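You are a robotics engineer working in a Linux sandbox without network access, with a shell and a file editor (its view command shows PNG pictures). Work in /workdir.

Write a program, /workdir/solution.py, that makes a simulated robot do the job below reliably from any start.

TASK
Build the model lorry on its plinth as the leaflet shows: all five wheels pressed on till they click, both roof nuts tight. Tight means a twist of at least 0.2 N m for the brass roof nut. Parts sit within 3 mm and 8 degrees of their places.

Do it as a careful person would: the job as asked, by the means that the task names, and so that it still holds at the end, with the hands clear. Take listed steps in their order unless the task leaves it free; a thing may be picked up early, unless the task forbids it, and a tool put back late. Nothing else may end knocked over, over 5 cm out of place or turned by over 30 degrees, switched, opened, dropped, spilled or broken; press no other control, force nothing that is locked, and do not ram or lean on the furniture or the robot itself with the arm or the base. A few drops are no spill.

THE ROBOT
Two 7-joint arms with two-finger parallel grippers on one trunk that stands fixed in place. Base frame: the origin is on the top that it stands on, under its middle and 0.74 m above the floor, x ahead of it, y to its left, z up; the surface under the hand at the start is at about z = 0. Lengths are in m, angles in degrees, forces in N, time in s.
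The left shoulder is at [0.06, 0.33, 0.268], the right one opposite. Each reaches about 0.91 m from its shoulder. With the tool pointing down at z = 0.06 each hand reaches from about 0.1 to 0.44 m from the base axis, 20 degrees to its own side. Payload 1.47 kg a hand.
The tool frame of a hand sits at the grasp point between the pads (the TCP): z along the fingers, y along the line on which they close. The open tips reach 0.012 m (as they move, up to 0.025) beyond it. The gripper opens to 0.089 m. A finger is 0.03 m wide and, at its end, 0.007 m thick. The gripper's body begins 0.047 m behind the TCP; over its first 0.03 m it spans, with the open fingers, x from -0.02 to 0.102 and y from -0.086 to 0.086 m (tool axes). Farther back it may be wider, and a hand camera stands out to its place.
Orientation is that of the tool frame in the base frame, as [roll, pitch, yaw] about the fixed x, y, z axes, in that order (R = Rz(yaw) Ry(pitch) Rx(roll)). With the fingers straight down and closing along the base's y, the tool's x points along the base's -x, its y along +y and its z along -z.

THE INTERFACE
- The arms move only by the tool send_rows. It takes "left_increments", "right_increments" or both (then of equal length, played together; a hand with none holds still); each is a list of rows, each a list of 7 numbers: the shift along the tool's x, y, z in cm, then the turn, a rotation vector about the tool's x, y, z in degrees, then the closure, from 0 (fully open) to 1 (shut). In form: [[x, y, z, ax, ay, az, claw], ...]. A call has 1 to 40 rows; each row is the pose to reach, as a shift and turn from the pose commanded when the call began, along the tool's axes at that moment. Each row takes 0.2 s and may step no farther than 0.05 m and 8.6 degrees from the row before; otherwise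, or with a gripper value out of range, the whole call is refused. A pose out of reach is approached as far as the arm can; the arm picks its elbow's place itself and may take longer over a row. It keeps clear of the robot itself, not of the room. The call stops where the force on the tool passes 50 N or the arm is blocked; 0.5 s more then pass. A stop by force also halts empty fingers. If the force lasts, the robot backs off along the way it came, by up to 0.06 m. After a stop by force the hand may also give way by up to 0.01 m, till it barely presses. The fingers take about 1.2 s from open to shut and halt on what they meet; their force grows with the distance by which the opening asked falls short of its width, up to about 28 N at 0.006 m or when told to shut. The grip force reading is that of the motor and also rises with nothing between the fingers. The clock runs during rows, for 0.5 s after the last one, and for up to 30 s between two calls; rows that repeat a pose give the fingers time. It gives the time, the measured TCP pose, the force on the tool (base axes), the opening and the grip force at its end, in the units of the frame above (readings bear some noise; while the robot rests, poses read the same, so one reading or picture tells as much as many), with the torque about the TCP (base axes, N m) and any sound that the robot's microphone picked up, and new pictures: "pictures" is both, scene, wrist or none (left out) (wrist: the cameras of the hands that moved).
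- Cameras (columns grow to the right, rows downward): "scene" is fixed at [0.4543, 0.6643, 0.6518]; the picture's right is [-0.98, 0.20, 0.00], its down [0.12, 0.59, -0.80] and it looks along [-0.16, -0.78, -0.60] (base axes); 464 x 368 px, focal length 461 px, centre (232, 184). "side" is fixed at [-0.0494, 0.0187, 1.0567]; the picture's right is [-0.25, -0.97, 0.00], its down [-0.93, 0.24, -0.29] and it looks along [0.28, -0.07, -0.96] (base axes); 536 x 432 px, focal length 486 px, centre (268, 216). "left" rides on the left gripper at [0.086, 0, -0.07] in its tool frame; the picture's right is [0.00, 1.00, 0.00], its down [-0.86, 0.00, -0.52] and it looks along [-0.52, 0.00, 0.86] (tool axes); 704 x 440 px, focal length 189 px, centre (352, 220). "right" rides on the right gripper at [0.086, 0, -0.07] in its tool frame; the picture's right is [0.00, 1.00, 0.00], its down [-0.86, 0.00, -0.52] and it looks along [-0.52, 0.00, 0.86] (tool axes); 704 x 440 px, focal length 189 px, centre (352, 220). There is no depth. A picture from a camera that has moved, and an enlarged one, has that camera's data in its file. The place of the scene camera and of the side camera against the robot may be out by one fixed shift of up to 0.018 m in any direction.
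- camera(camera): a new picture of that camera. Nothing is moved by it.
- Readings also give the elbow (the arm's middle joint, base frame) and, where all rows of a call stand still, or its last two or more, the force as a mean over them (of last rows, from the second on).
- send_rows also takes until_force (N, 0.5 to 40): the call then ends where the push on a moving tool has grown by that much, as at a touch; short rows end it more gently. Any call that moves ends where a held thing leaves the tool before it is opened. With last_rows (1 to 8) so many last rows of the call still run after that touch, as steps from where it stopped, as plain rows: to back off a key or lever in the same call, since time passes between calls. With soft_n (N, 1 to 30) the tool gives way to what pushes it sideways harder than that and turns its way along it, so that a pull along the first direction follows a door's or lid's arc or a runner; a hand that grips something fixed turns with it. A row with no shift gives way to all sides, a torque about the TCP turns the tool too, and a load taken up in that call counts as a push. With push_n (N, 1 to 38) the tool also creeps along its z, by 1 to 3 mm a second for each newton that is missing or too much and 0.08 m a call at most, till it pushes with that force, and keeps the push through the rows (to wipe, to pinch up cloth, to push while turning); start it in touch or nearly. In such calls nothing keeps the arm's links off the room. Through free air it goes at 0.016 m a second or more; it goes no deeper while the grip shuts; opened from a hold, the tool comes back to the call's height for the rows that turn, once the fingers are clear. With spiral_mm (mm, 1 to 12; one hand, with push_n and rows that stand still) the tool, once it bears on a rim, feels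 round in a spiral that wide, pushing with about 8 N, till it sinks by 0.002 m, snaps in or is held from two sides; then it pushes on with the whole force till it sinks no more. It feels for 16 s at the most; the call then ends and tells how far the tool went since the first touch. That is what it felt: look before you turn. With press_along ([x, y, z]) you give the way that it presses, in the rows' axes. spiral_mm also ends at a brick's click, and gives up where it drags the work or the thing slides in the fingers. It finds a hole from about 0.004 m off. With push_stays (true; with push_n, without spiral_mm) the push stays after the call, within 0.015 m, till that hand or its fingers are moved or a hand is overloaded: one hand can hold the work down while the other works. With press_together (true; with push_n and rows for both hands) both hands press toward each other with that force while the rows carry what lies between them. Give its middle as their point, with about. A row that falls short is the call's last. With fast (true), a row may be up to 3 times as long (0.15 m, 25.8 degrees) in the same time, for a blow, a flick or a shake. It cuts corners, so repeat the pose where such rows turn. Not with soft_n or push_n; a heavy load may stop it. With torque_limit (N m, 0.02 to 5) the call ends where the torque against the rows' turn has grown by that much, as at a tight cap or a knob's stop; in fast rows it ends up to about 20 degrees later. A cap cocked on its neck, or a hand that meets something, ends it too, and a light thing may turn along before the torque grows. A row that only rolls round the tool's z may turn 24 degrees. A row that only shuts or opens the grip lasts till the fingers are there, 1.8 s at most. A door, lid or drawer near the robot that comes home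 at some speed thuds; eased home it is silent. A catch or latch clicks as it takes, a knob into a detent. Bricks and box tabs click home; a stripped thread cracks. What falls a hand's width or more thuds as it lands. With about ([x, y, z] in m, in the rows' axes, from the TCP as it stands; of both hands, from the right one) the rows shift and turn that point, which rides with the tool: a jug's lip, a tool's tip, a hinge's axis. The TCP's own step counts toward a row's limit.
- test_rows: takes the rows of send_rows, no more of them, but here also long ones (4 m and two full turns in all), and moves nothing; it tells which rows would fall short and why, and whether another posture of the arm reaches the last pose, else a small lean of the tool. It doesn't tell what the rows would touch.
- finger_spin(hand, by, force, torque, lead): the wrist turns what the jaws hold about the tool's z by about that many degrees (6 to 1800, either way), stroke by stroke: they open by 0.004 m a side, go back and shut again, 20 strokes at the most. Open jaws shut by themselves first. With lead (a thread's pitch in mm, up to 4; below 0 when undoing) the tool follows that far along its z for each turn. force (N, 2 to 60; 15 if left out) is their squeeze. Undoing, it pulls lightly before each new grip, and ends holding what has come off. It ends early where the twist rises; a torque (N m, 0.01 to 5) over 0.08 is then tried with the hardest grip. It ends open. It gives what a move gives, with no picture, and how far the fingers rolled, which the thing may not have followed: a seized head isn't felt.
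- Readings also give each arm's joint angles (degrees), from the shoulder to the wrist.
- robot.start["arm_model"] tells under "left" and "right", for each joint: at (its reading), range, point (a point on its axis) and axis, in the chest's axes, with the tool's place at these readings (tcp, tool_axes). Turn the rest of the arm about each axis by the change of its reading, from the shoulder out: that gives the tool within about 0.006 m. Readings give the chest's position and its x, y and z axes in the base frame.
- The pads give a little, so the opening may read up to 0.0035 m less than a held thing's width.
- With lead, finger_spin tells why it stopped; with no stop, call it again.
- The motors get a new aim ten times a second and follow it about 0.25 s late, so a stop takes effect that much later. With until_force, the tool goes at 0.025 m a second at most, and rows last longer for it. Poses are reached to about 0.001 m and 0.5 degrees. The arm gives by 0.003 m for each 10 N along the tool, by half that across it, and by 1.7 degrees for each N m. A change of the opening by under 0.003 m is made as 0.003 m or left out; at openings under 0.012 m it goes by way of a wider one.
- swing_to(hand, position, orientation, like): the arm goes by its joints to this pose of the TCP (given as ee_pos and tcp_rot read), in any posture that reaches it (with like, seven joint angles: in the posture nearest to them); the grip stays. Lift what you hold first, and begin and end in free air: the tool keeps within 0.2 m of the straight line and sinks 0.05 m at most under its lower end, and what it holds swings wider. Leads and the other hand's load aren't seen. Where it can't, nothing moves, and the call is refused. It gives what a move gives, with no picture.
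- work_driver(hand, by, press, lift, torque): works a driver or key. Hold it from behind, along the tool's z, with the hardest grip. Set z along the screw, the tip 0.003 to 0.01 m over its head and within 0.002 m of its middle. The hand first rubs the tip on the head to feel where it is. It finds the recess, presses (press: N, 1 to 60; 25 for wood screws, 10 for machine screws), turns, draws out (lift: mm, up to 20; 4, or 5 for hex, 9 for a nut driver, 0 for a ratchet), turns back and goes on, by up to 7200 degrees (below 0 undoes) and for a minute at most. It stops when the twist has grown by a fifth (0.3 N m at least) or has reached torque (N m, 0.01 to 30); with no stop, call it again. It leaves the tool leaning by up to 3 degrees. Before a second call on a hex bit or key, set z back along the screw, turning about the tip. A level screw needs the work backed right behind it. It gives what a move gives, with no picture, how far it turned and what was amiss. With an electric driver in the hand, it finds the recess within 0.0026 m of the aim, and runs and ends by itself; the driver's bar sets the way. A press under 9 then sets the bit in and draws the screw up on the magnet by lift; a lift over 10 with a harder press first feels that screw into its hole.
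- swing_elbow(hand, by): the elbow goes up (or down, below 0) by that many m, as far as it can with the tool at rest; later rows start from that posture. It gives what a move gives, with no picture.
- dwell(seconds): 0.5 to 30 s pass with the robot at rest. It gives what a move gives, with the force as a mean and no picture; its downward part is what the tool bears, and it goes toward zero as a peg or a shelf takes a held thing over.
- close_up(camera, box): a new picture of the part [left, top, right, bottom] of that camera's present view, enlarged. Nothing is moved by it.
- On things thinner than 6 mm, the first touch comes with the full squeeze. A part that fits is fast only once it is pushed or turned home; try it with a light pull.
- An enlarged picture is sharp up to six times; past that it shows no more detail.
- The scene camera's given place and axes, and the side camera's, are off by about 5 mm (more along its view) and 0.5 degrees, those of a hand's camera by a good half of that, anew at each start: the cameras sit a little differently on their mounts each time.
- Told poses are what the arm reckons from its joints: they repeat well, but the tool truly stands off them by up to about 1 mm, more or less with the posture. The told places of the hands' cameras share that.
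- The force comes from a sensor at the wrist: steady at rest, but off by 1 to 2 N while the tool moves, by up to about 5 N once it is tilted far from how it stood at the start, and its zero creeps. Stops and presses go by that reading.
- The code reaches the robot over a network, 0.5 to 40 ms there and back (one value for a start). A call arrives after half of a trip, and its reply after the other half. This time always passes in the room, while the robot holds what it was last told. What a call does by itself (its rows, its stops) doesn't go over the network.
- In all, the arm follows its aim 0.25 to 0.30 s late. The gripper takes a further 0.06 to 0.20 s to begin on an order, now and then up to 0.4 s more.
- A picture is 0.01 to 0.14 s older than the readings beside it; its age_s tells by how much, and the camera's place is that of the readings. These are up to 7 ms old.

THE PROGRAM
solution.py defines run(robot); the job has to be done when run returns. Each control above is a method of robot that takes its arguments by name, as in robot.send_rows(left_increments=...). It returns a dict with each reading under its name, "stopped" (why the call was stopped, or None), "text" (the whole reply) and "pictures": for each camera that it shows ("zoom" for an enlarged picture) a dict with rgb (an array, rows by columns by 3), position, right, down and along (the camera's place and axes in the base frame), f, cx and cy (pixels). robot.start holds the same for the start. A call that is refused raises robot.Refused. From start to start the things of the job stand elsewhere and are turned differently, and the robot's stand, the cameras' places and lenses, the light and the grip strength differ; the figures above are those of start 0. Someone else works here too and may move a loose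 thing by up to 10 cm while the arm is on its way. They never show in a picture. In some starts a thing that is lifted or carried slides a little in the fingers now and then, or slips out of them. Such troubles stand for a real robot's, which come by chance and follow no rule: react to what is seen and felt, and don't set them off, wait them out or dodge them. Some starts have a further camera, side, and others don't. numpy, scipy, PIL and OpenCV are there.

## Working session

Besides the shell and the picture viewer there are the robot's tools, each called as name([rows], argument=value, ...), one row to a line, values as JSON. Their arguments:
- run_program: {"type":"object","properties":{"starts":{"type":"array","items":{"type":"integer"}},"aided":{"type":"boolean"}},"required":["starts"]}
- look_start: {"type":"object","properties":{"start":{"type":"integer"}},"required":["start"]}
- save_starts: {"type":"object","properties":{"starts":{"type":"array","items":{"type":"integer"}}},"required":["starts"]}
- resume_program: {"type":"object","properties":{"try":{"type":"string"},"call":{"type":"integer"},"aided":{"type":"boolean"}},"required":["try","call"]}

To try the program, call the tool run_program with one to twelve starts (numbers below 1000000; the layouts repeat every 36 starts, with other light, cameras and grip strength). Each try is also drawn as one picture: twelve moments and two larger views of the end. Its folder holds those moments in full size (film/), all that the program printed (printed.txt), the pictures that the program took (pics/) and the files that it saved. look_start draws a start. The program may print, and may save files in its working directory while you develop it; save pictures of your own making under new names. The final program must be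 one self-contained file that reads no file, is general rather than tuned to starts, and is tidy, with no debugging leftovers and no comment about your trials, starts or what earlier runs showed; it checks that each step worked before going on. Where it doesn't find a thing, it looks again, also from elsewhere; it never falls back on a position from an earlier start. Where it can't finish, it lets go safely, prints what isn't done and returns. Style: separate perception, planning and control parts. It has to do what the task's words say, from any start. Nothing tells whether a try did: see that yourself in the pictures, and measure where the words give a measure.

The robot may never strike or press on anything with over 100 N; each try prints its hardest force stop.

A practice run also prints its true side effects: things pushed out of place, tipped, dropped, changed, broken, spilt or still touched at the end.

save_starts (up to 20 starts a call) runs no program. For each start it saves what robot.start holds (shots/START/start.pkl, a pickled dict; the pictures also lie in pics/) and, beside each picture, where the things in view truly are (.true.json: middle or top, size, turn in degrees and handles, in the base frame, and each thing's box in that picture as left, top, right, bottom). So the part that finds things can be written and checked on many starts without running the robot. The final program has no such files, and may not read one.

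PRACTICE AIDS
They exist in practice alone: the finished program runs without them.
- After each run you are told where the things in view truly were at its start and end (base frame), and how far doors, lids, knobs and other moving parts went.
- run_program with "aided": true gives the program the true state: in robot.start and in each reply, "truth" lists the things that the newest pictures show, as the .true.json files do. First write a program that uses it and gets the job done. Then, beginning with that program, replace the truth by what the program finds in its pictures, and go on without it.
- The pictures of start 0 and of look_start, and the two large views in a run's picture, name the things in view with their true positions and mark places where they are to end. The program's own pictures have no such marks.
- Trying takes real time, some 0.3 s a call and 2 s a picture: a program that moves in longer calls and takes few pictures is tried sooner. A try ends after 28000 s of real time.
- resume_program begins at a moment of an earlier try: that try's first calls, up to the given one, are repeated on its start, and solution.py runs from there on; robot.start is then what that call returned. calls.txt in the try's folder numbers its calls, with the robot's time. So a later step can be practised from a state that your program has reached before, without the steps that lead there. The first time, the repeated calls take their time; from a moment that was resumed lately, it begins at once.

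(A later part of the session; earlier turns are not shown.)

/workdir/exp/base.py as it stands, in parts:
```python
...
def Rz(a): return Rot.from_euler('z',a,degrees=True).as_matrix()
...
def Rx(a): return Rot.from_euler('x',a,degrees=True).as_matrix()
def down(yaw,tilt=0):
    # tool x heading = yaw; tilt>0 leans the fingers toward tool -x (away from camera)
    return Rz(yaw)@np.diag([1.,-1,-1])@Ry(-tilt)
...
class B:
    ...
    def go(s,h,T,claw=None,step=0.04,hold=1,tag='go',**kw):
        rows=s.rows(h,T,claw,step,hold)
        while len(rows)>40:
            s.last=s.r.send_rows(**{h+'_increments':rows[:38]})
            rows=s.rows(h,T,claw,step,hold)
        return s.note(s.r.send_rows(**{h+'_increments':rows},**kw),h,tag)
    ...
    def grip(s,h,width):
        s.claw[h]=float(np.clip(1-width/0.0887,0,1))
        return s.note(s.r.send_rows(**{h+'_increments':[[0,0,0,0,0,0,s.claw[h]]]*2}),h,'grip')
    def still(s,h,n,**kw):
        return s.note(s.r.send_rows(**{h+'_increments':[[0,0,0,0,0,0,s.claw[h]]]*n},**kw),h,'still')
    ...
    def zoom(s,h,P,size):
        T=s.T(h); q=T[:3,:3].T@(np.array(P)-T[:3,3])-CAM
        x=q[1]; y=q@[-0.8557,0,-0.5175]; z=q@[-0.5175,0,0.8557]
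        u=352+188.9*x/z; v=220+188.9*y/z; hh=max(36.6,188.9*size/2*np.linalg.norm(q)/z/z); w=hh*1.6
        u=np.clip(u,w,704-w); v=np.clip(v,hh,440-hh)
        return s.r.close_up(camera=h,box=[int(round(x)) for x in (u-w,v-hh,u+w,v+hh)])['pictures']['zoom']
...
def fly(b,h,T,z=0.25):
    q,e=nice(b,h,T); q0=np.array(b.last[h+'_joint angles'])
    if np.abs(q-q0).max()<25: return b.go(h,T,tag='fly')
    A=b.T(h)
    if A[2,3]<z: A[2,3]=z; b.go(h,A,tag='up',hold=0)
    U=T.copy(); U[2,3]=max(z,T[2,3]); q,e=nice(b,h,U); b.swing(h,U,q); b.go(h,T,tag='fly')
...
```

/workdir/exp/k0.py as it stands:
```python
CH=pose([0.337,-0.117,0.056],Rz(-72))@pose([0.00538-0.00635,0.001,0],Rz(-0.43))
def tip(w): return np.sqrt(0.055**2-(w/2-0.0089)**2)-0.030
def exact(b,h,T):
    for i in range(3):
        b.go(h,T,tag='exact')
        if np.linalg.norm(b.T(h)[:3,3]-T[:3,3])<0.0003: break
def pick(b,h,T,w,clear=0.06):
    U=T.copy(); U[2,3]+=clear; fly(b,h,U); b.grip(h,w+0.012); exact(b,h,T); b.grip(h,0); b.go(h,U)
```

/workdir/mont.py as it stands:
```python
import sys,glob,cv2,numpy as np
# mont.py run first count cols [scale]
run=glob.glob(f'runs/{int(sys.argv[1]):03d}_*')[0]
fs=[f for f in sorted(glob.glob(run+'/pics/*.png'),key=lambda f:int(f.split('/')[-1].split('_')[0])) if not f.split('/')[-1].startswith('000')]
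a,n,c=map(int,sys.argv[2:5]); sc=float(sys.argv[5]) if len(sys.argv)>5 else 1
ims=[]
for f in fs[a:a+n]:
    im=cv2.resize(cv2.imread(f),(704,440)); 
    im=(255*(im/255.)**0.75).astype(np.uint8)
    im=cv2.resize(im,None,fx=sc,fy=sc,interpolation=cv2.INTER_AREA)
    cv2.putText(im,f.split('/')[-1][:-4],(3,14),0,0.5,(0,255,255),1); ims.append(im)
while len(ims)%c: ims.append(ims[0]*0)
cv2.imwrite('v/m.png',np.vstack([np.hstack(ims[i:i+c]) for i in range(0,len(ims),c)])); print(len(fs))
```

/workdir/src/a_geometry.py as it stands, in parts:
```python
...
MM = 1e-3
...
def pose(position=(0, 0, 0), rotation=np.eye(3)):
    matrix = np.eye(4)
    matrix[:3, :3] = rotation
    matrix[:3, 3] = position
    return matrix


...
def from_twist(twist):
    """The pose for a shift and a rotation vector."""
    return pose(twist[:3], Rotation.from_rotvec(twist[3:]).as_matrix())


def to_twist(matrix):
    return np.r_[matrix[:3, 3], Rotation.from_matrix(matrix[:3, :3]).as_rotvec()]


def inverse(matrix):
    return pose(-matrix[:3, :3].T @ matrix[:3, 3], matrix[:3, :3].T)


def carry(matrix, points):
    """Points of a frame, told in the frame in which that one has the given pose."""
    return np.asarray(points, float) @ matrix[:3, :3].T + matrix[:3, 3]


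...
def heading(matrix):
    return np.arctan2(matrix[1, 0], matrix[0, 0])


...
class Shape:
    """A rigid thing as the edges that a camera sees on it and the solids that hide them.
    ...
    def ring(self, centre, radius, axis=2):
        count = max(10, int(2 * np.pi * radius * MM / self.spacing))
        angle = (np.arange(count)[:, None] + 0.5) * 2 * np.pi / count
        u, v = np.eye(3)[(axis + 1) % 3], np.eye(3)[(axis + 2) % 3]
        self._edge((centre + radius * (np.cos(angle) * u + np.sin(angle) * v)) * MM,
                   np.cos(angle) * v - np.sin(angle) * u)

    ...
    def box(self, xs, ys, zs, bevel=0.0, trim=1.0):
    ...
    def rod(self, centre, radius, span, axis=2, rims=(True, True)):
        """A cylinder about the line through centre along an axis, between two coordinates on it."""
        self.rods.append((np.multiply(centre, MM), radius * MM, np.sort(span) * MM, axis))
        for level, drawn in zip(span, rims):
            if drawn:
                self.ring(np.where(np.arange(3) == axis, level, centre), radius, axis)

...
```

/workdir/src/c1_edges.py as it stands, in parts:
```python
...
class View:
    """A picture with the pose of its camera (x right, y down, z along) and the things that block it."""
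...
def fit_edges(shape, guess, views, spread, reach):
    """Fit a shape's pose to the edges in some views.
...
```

```bash
cd /workdir; head -22 runs/008*/printed.txt | cut -c1-220; python3 mont.py 8 0 4 4 0.7
```

```text
swing left t 2.0 [0.1667, 0.0468, 0.2496] [-179.9, 0.3, 175.3] F [-0.3, -0.1, 0.2] M [0.0, -0.04, 0.0] w 0.0887 0.0 []
fly left t 3.6 [0.1672, 0.0477, 0.1024] [180.0, -0.1, 175.3] F [-0.1, 0.1, 0.2] M [-0.03, -0.01, 0.0] w 0.0887 0.0 []
grip left t 5.1 [0.167, 0.0468, 0.1022] [180.0, -0.1, 175.3] F [-0.1, 0.2, 0.2] M [-0.03, -0.01, 0.0] w 0.056 0.0 []
exact left t 6.3 [0.1671, 0.0473, 0.0422] [180.0, -0.2, 175.3] F [0.0, -0.1, 0.2] M [0.0, 0.0, 0.0] w 0.056 0.0 []
exact left t 7.3 [0.1672, 0.0464, 0.0421] [180.0, -0.1, 175.3] F [0.0, 0.0, 0.2] M [0.0, 0.01, 0.0] w 0.056 0.1 []
exact left t 8.3 [0.1672, 0.0475, 0.0409] [180.0, -0.1, 175.3] F [0.1, -0.1, 0.3] M [0.01, 0.02, 0.0] w 0.056 0.0 []
grip left t 10.4 [0.1674, 0.0467, 0.0418] [-179.9, 0.1, 175.0] F [0.0, -0.2, 0.2] M [0.02, 0.0, 0.0] w 0.0436 27.0 []
go left t 11.6 [0.1666, 0.0474, 0.1019] [179.9, -0.1, 175.0] F [0.1, 0.0, -0.2] M [-0.01, 0.03, 0.0] w 0.0436 27.3 []
up left t 13.1 [0.1661, 0.0469, 0.2494] [179.9, -0.1, 175.0] F [0.0, -0.1, -0.4] M [0.01, 0.0, 0.0] w 0.0436 26.8 []
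swing left t 14.4 [0.2452, -0.0585, 0.2498] [-179.9, 0.1, -162.6] F [0.0, 0.1, -0.4] M [-0.02, 0.01, -0.01] w 0.0436 27.3 []
fly left t 15.6 [0.2439, -0.0575, 0.1817] [-179.9, 0.1, -162.1] F [-0.2, 0.0, 0.0] M [-0.01, -0.02, 0.0] w 0.0436 26.2 []
exact left t 17.1 [0.2462, -0.0573, 0.0613] [179.7, 0.0, -162.6] F [0.0, -0.1, -0.1] M [0.01, 0.01, 0.0] w 0.0436 27.3 []
exact left t 18.1 [0.2475, -0.0576, 0.0614] [-179.8, -0.3, -162.6] F [-0.1, 0.0, -0.1] M [0.0, -0.01, 0.01] w 0.0436 26.8 []
exact left t 19.1 [0.2475, -0.0577, 0.0613] [179.7, 0.0, -162.1] F [-0.1, 0.1, 0.0] M [-0.02, 0.0, 0.0] w 0.0436 26.7 []
y0.057 left t 20.5 [0.2496, -0.0567, 0.062] [-179.6, 0.1, -162.6] F [-0.1, -0.1, -0.4] M [0.01, 0.0, 0.0] w 0.0436 26.7 []
y0.055 left t 21.9 [0.2508, -0.056, 0.0607] [179.7, -0.1, -162.6] F [0.0, -0.1, -0.2] M [0.01, 0.0, 0.0] w 0.0436 27.3 []
y0.053 left t 23.2 [0.2548, -0.0556, 0.061] [-179.7, 0.0, -162.2] F [0.3, 0.2, -0.8] M [0.04, 0.01, 0.0] w 0.0436 27.1 []
y0.051 left t 24.6 [0.2546, -0.055, 0.0611] [179.9, 0.2, -162.3] F [-0.1, -1.5, -2.7] M [-0.02, 0.05, -0.02] w 0.0436 27.3 []
y0.049 left t 26.0 [0.257, -0.0538, 0.0611] [179.8, 0.1, -162.7] F [-1.5, 0.7, -2.3] M [0.01, 0.07, 0.01] w 0.0436 27.4 []
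y0.047 left t 27.4 [0.2595, -0.0533, 0.062] [-179.9, -0.2, -162.2] F [-1.7, 1.3, -2.7] M [0.04, 0.06, 0.02] w 0.0436 27.3 []
y0.045 left t 28.9 [0.2612, -0.0532, 0.061] [-179.9, -0.3, -162.6] F [-1.8, 1.4, -2.5] M [0.03, 0.07, 0.03] w 0.0436 26.5 []
y0.043 left t 30.3 [0.2628, -0.0529, 0.0612] [179.8, 0.3, -162.5] F [-1.6, 1.2, -3.0] M [0.04, 0.05, 0.02] w 0.0436 27.2 []
4
```

View /workdir/v/m.png

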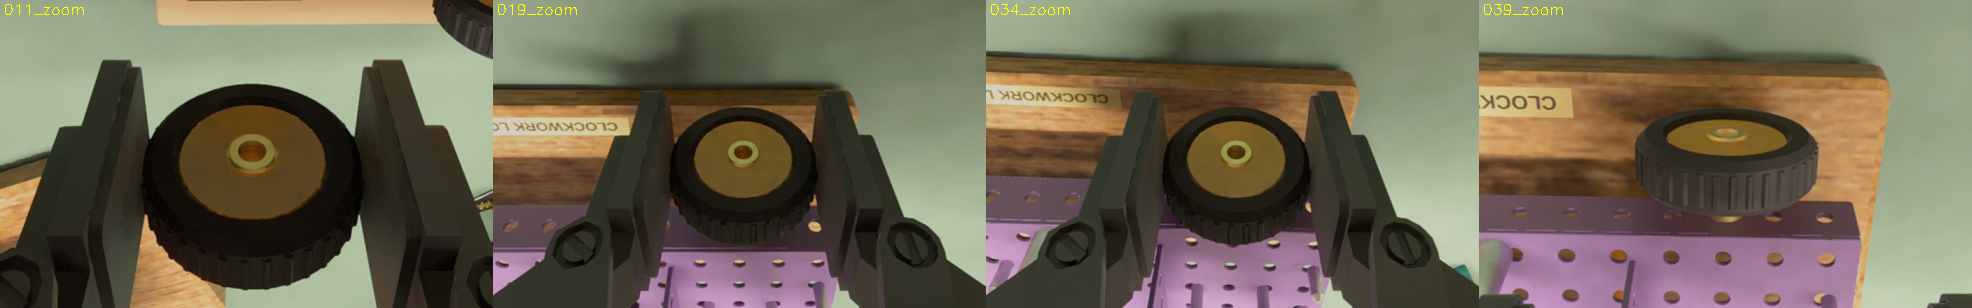

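```bash
cd /workdir
cat > src/b1_shapes.py <<'EOF'


# ======================================================================================
# The kit
# ======================================================================================
# The chassis frame lies in the middle of the deck's top, x toward the tail.

PITCH = 12.7
DECK = 56 * MM
AXLES = (-82.9, 70.1)
AXLE_LEVEL = -11
DECK_PINS = ((-109.5, -12.7), (-109.5, 12.7), (-94, 0), (-72, 0), (-11, -11), (-11, 11), (45.5, 0), (81.5, 0))
PILLARS = ((-27, -26), (-27, 26))


def grid(count):
    return (np.arange(count) - (count - 1) / 2) * PITCH


def draw_chassis():
    shape = Shape(2.0)
    shape.box((-116, 116), (-31.75, 31.75), (-17, 0))
    shape.box((-128, 128), (-55, 55), (-56, -42.6), trim=4)
    for x, y in itertools.product(grid(18), grid(5)):
        shape.ring((x, y, 0), 2.03)
    for x, y in DECK_PINS:
        shape.rod((x, y, 0), 2, (0, 10), rims=(False, False))
    shape.box((-61.35, -59.85), (-25.4, 25.4), (0, 27.7), trim=2)
    shape.rod((-44, 0, 0), 3.25, (0, 32))
    shape.rod((-44, 0, 0), 2, (32, 40), rims=(False, False))
    for x, y in PILLARS:
        shape.rod((x, y, 0), 4.45, (0, 65.7))
        shape.rod((x, y, 0), 2.9, (65.7, 76), rims=(False, False))
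    for x, side in itertools.product(AXLES, (-1, 1)):
        shape.rod((x, 0, AXLE_LEVEL), 4.85, (side * 31.75, side * 34.7), axis=1)
        shape.rod((x, 0, AXLE_LEVEL), 2, (side * 34.7, side * 48.5), axis=1, rims=(False, False))
    return shape


def draw_wheel():
    shape = Shape(1.0)
    shape.rod((0, 0, 0), 21.6, (-4.7, 4.7), axis=1)
    shape.rod((0, 0, 0), 19.6, (-6.5, 6.5), axis=1)
    for side, radius in itertools.product((-1, 1), (15.55, 4.45, 2.75)):
        shape.ring((0, side * 6.5, 0), radius, axis=1)
    return shape


def draw_clockwork():
    shape = Shape(1.0)
    shape.box((-16.9, 16.9), (-16.9, 16.9), (22.4, 24), trim=3)
    shape.box((-16.9, 16.9), (-16.9, 16.9), (0, 1.6), trim=3)
    shape.rod((0, 0, 0), 13, (1.6, 22.4), rims=(False, False))
    shape.rod((0, 0, 0), 2.5, (24, 35.3))
    shape.ring((0, 0, 37), 1.2)
    for side in (-1, 1):
        shape.ring((side * 11, 0, 24), 2.5)
    return shape


def draw_radiator():
    shape = Shape(1.0)
    shape.box((-5.45, 5.45), (-22, 22), (0, 38), bevel=0.83, trim=1.5)
    shape.rod((0, 0, 0), 3.15, (38, 41.8))
    return shape


def draw_bonnet():
    shape = Shape(1.0)
    shape.box((-19.5, 19.5), (-20, 20), (29.5, 31))
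    for side in (-1, 1):
        shape.box((-19.5, 19.5), (side * 18.5, side * 20), (0, 29.5))
    for x, y in itertools.product(grid(3), grid(3)):
        shape.ring((x, y, 31), 2.1 if x or y else 3.2)
    return shape


def draw_steering_wheel():
    shape = Shape(1.0)
    shape.rod((0, 0, 0), 13, (0, 9))
    for radius in (10.2, 6.45, 2.75):
        shape.ring((0, 0, 9), radius)
    return shape


def draw_seat():
    shape = Shape(1.0)
    shape.box((-12, 12), (-19, 19), (0, 16), bevel=1.28, trim=2)
    shape.box((5.1, 12), (-19, 19), (14, 40.3), bevel=1.28, trim=2)
    for side in (-1, 1):
        shape.ring((-2.9, side * 11, 16), 2.95)
    return shape


def draw_bed():
    shape = Shape(1.2)
    shape.box((-50.9, 50.9), (-28.45, 28.45), (0, 11.9))
    shape.box((-50.1, -48.5), (-25.3, 25.3), (11.9, 50), trim=2)
    for side in (-1, 1):
        for x, y in ((side * 18, 0), (-31.4, side * 23), (19.4, side * 23), (44, side * 12.7)):
            shape.ring((x, y, 11.9), 2.6)
    return shape


def draw_board(columns):
    half = columns * PITCH / 2
    shape = Shape(1.0)
    shape.box((-half, half), (-0.75, 0.75), (0, 25.3), trim=2.5)
    for side in (-1, 1):
        shape.rod((side * (half - PITCH), 0, 0), 3.3, (0, 23.6))
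        shape.rod((side * (half - PITCH), 0, 0), 2, (-10, 0), rims=(False, False))
        for x, z in itertools.product(grid(columns), 12.7 + grid(2)):
            shape.ring((x, side * 0.75, z), 2.1, axis=1)
    return shape


def draw_roof():
    shape = Shape(1.2)
    shape.box((-38.1, 38.1), (-28, 28), (8.5, 10))
    for side in (-1, 1):
        shape.box((-38.1, 38.1), (side * 26.5, side * 28), (0, 8.5))
        shape.ring((side * 26, 0, 10), 3.4)
    for x, y in itertools.product(grid(6), grid(4)):
        shape.ring((x, y, 10), 2.05)
    return shape


def draw_nut():
    shape = Shape(0.8)
    shape.rod((0, 0, 0), 12.1, (3, 13))
    shape.rod((0, 0, 0), 6, (0, 3), rims=(False, False))
    shape.ring((0, 0, 13), 3.25)
    return shape
EOF
cat > exp/k1.py <<'EOF'
XC={'left':twist6([-1.18e-3,-3.34e-3,0.66e-3,-2.57e-3,0.74e-3,0.85e-3]),'right':twist6([-1e-3,-0.9e-3,1.4e-3,0,0,0])}
def view(z,h):
    R=np.array([z['right'],z['down'],z['along']]).T; U,_,V=np.linalg.svd(R)
    return View(z['rgb'],pose(z['position'],U@V)@XC[h],z['f'],[z['cx']-.5,z['cy']-.5])
CHS=draw_chassis()
def see(b,h,sh,T,P,size,reach=5e-3,spread=(5e-3,5e-3,1e-4,0,0,0.05),blk=()):
    v=view(b.zoom(h,carry(T,P),size),h); v.blockers=blk
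    for r in (reach,1.5e-3):
        f=fit_edges(sh,T,[v],np.array(spread),r); T=f.pose
    print('see',T[:3,3].round(4),np.degrees(heading(T)).round(2),round(f.support,2),f.count); return T
def seechassis(b,h,T):
    return see(b,h,CHS,T,[0,0,0] if b is None else [np.clip(carry(inverse(T),b.T(h)[:3,3])[0],-0.07,0.07),0,0],0.12)
EOF
cat > exp/e5.py <<'EOF'
def run(robot):
    b=B(robot); h='left'
    for k in range(4): b.still(h,2)
    C=pose([0.341,-0.117,0.056],Rz(-74.4)); C=seechassis(b,h,C)
    W=see(b,h,draw_wheel(),C@pose([-0.0829,-0.047,-0.011]),[0,0,0],0.06,spread=(1e-3,3e-3,1e-3,0.05,0,0.05))
    print('wheel',to_twist(inverse(C)@W))
    tilt=15
    # tips: finger A on hub (y=-54,z=-12), finger B behind pins
    R=Rx(tilt)@down(180); w=0.066
    mid=np.array([-0.083,-0.0245,-0.0125+0.0245*np.tan(np.radians(tilt))])
    T=C@pose(mid-R[:,2]*tip(0.052),R)
    U=T@pose([0,0,-0.04]); U[2,3]+=0.03
    fly(b,h,U); b.grip(h,w); b.go(h,T@pose([0,0,-0.03])); b.go(h,T,until_force=5)
    b.zoom(h,carry(C,[-0.083,-0.025,0]),0.09)
    b.grip(h,0); b.still(h,3)
    b.zoom(h,carry(C,[-0.083,-0.025,0]),0.09)
    b.grip(h,w); b.go(h,T@pose([0,0,-0.04])); b.go(h,U)
    C=seechassis(b,h,C)
    W=see(b,h,draw_wheel(),C@pose([-0.0829,-0.043,-0.011]),[0,0,0],0.06,spread=(1e-3,3e-3,1e-3,0.05,0,0.05))
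    print('wheel',to_twist(inverse(C)@W))
EOF
cat > mk.sh <<'EOF'
#!/bin/bash
# experiment build
cd /workdir; (cat exp/base.py src/a_geometry.py src/b1_shapes.py src/c1_edges.py; echo "twist6=lambda x:from_twist(np.array(x))"; cat exp/k0.py exp/k1.py $1) > solution.py
EOF
chmod +x mk.sh; ./mk.sh exp/e5.py; tail -2 runs/008*/calls.txt
```

```text
31 38.2 s send_rows
32 38.2 s close_up
```

resume_program(try="008_start0", call=32)

```text
start 0: the program ran to its end; ended at 59 s after 21 calls; force stops 0; side effects: none; picture: runs/009_start0/film.png
truly, at the start (base frame, m): lorry chassis middle [0.337, -0.117, 0.067], turned -72.0 degrees; small clockwork unit middle [0.314, 0.139, 0.019], turned -55.0 degrees; teal bonnet middle [0.391, 0.124, 0.016], turned 150.0 degrees; brass radiator middle [0.444, 0.222, 0.021], turned 47.0 degrees; red cab seat middle [0.261, 0.249, 0.02], turned 74.0 degrees; cream cab roof middle [0.573, -0.429, 0.005], turned 75.0 degrees; wooden load bed middle [0.443, -0.483, 0.025], turned -22.0 degrees; teal sideboard middle [0.284, -0.322, 0.024], turned -97.0 degrees; teal sideboard middle [0.32, -0.326, 0.024], turned -97.0 degrees; cream tailboard middle [0.356, -0.331, 0.024], turned -97.0 degrees; lorry wheel middle [0.136, 0.125, 0.026], turned -95.0 degrees; lorry wheel middle [0.13, 0.049, 0.026], turned -95.0 degrees; lorry wheel middle [0.182, 0.121, 0.026], turned -95.0 degrees; lorry wheel middle [0.175, 0.045, 0.026], turned -95.0 degrees; steering wheel middle [0.151, -0.14, 0.005], turned 17.0 degrees; brass roof nut middle [0.274, -0.514, 0.007], turned -177.0 degrees
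truly, at the end (base frame, m): lorry chassis middle [0.341, -0.117, 0.067], turned -74.0 degrees; small clockwork unit middle [0.314, 0.139, 0.019], turned -55.0 degrees; teal bonnet middle [0.391, 0.124, 0.016], turned 150.0 degrees; brass radiator middle [0.444, 0.222, 0.021], turned 47.0 degrees; red cab seat middle [0.261, 0.249, 0.02], turned 74.0 degrees; cream cab roof middle [0.573, -0.429, 0.005], turned 75.0 degrees; wooden load bed middle [0.443, -0.483, 0.025], turned -22.0 degrees; teal sideboard middle [0.284, -0.322, 0.024], turned -97.0 degrees; teal sideboard middle [0.32, -0.326, 0.024], turned -97.0 degrees; cream tailboard middle [0.356, -0.331, 0.024], turned -97.0 degrees; lorry wheel middle [0.136, 0.125, 0.026], turned -95.0 degrees; lorry wheel middle [0.13, 0.05, 0.026], turned -95.0 degrees; lorry wheel middle [0.182, 0.122, 0.026], turned -95.0 degrees; lorry wheel middle [0.277, -0.049, 0.045], turned -74.0 degrees; steering wheel middle [0.151, -0.14, 0.005], turned 17.0 degrees; brass roof nut middle [0.274, -0.514, 0.007], turned -177.0 degrees
still left t 39.2 [0.2646, -0.0526, 0.1432] [-179.9, 0.1, -162.6] F [-0.1, 0.0, 0.2] M [0.0, -0.01, 0.0] w 0.0563 0.0 []
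still left t 40.2 [0.2646, -0.0526, 0.1433] [-179.9, 0.1, -162.6] F [0.0, 0.0, 0.2] M [0.0, 0.0, 0.0] w 0.0563 0.0 []
still left t 41.1 [0.2646, -0.0526, 0.1433] [-179.9, 0.1, -162.6] F [-0.1, -0.1, 0.2] M [0.01, -0.02, 0.0] w 0.0563 0.1 []
still left t 42.1 [0.2646, -0.0526, 0.1433] [-179.9, 0.1, -162.6] F [0.0, -0.1, 0.1] M [0.01, 0.01, 0.0] w 0.0563 0.0 []
see [ 0.3422 -0.1163  0.0562] -73.9 0.66 1119
see [ 0.2741 -0.0496  0.0443] -73.81 0.65 485
wheel [-8.29634783e-02 -4.69029696e-02 -1.19641705e-02  1.65356910e-01
 -1.79906371e-05  1.59236832e-03]
up left t 43.6 [0.2651, -0.0525, 0.2502] [-179.8, 0.1, -162.6] F [-0.1, -0.1, 0.2] M [0.02, -0.02, 0.0] w 0.0563 0.1 []
swing left t 45.9 [0.2797, -0.0478, 0.2497] [164.8, 0.1, 106.0] F [0.0, 0.0, -0.1] M [-0.01, -0.01, -0.01] w 0.0563 0.1 []
fly left t 47.3 [0.2799, -0.0475, 0.1406] [165.3, -0.2, 106.2] F [0.0, 0.0, 0.2] M [-0.01, 0.01, -0.01] w 0.0563 0.0 []
grip left t 48.5 [0.2799, -0.0475, 0.1406] [165.3, -0.2, 106.2] F [0.0, -0.1, 0.1] M [0.0, 0.0, -0.01] w 0.0664 0.1 []
go left t 49.4 [0.2835, -0.0473, 0.1011] [164.8, 0.1, 106.2] F [-0.3, 0.0, 0.4] M [-0.01, -0.03, -0.01] w 0.0664 0.1 []
go left t 51.4 [0.2894, -0.0451, 0.0717] [165.3, -0.2, 106.2] F [0.0, 0.0, 0.1] M [-0.01, 0.0, -0.01] w 0.0664 0.1 []
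grip left t 53.6 [0.2913, -0.0448, 0.0732] [165.5, -0.1, 106.2] F [2.9, 2.2, 4.8] M [0.03, 0.12, 0.1] w 0.0536 28.1 []
still left t 54.7 [0.2912, -0.0448, 0.0732] [165.5, -0.1, 106.2] F [3.0, 2.2, 4.9] M [0.01, 0.14, 0.1] w 0.0536 27.8 []
grip left t 56.6 [0.2914, -0.0447, 0.0733] [165.4, 0.2, 106.2] F [-0.1, -0.1, 0.3] M [0.0, 0.0, -0.01] w 0.0661 0.0 []
go left t 57.5 [0.2783, -0.0485, 0.1086] [164.7, -0.1, 105.7] F [0.0, 0.1, 0.1] M [-0.02, 0.0, -0.02] w 0.0661 0.1 []
go left t 58.5 [0.2803, -0.0476, 0.1408] [164.7, 0.0, 106.2] F [-0.1, -0.1, 0.2] M [0.01, -0.02, -0.01] w 0.0661 0.1 []
see [ 0.3424 -0.1162  0.0562] -73.8 0.72 1071
see [ 0.2779 -0.048   0.0459] -73.69 0.65 409
wheel [-8.35274811e-02 -4.29017810e-02 -1.03441422e-02  4.22452896e-03
 -9.62795212e-07  1.83266963e-03]
```

```bash
cd /workdir; python3 mont.py 9 1 5 3 0.9; sed -i "s|extra=r\['text'\].*|extra=[l for l in r['text'].split(chr(10)) if not l.startswith(('left_','right_','clock','chest'))]+[k for k in r if not k.startswith(('left_','right_','clock','chest','text','stopped','pictures','truth'))]|" exp/base.py
```

```text
7
```

View /workdir/v/m.png

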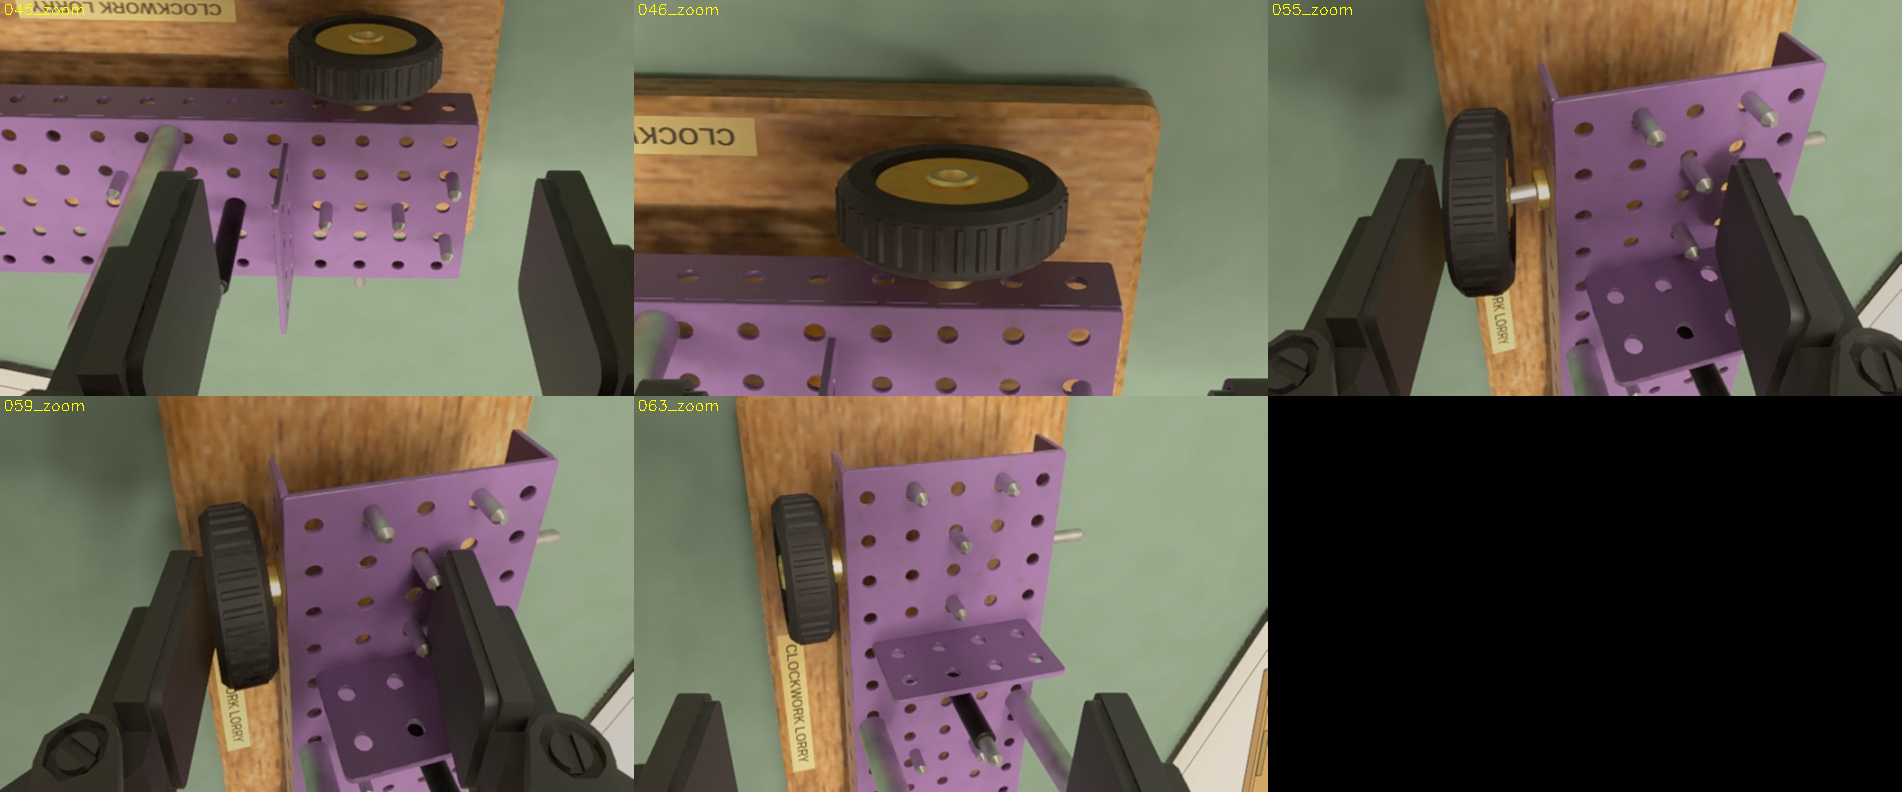

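```bash
cd /workdir && ls -la . src exp runs
```

```text
.:
total 80
drwxr-xr-x  9 agent agent  4096 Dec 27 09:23 .
drwxr-xr-x 22 root  root   4096 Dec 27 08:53 ..
drwxr-xr-x  2 agent agent  4096 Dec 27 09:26 exp
-rwxr-xr-x  1 agent agent   203 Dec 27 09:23 mk.sh
-rw-r--r--  1 agent agent   757 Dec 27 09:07 mont.py
-rw-r--r--  1 agent agent  2872 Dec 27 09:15 off.py
drwxr-xr-x  2 agent agent  4096 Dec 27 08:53 pics
drwxr-xr-x  9 agent agent  4096 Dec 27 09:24 runs
drwxr-xr-x 38 agent agent  4096 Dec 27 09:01 shots
-rw-r--r--  1 agent agent 25058 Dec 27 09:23 solution.py
drwxr-xr-x  2 agent agent  4096 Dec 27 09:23 src
drwxr-xr-x  3 agent agent  4096 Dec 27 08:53 start0
drwxr-xr-x  2 agent agent  4096 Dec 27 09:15 v

exp:
total 96
drwxr-xr-x 2 agent agent 4096 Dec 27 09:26 .
drwxr-xr-x 9 agent agent 4096 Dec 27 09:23 ..
-rw-r--r-- 1 agent agent 6702 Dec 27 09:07 H.pkl
-rw-r--r-- 1 agent agent  278 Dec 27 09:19 Xr.pkl
-rw-r--r-- 1 agent agent 5407 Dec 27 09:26 base.py
-rw-r--r-- 1 agent agent 1017 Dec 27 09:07 cal1.py
-rw-r--r-- 1 agent agent 1329 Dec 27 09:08 cal2.py
-rw-r--r-- 1 agent agent 2190 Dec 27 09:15 cal3.py
-rw-r--r-- 1 agent agent 2844 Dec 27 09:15 cal5.pkl
-rw-r--r-- 1 agent agent 1451 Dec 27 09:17 d1.py
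-rw-r--r-- 1 agent agent 2527 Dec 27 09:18 d2.py
-rw-r--r-- 1 agent agent 4453 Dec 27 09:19 d3.py
-rw-r--r-- 1 agent agent 1193 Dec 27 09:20 d4.py
-rw-r--r-- 1 agent agent 2284 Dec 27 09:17 dims.py
-rw-r--r-- 1 agent agent  513 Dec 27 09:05 e1.py
-rw-r--r-- 1 agent agent  958 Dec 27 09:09 e2.py
-rw-r--r-- 1 agent agent 1219 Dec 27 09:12 e3.py
-rw-r--r-- 1 agent agent  690 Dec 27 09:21 e4.py
-rw-r--r-- 1 agent agent  990 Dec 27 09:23 e5.py
-rw-r--r-- 1 agent agent  401 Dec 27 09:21 k0.py
-rw-r--r-- 1 agent agent  779 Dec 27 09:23 k1.py

runs:
total 36
drwxr-xr-x 9 agent agent 4096 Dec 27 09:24 .
drwxr-xr-x 9 agent agent 4096 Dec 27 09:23 ..
drwxr-xr-x 4 agent agent 4096 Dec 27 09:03 003_start0
drwxr-xr-x 4 agent agent 4096 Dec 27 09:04 004_start0
drwxr-xr-x 4 agent agent 4096 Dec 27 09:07 005_start0
drwxr-xr-x 4 agent agent 4096 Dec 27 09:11 006_start0
drwxr-xr-x 4 agent agent 4096 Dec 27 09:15 007_start0
drwxr-xr-x 4 agent agent 4096 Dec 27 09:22 008_start0
drwxr-xr-x 4 agent agent 4096 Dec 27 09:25 009_start0

src:
total 32
drwxr-xr-x 2 agent agent 4096 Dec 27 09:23 .
drwxr-xr-x 9 agent agent 4096 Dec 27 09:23 ..
-rw-r--r-- 1 agent agent 7279 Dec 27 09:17 a_geometry.py
-rw-r--r-- 1 agent agent 4410 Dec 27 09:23 b1_shapes.py
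-rw-r--r-- 1 agent agent 5858 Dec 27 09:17 c1_edges.py
```

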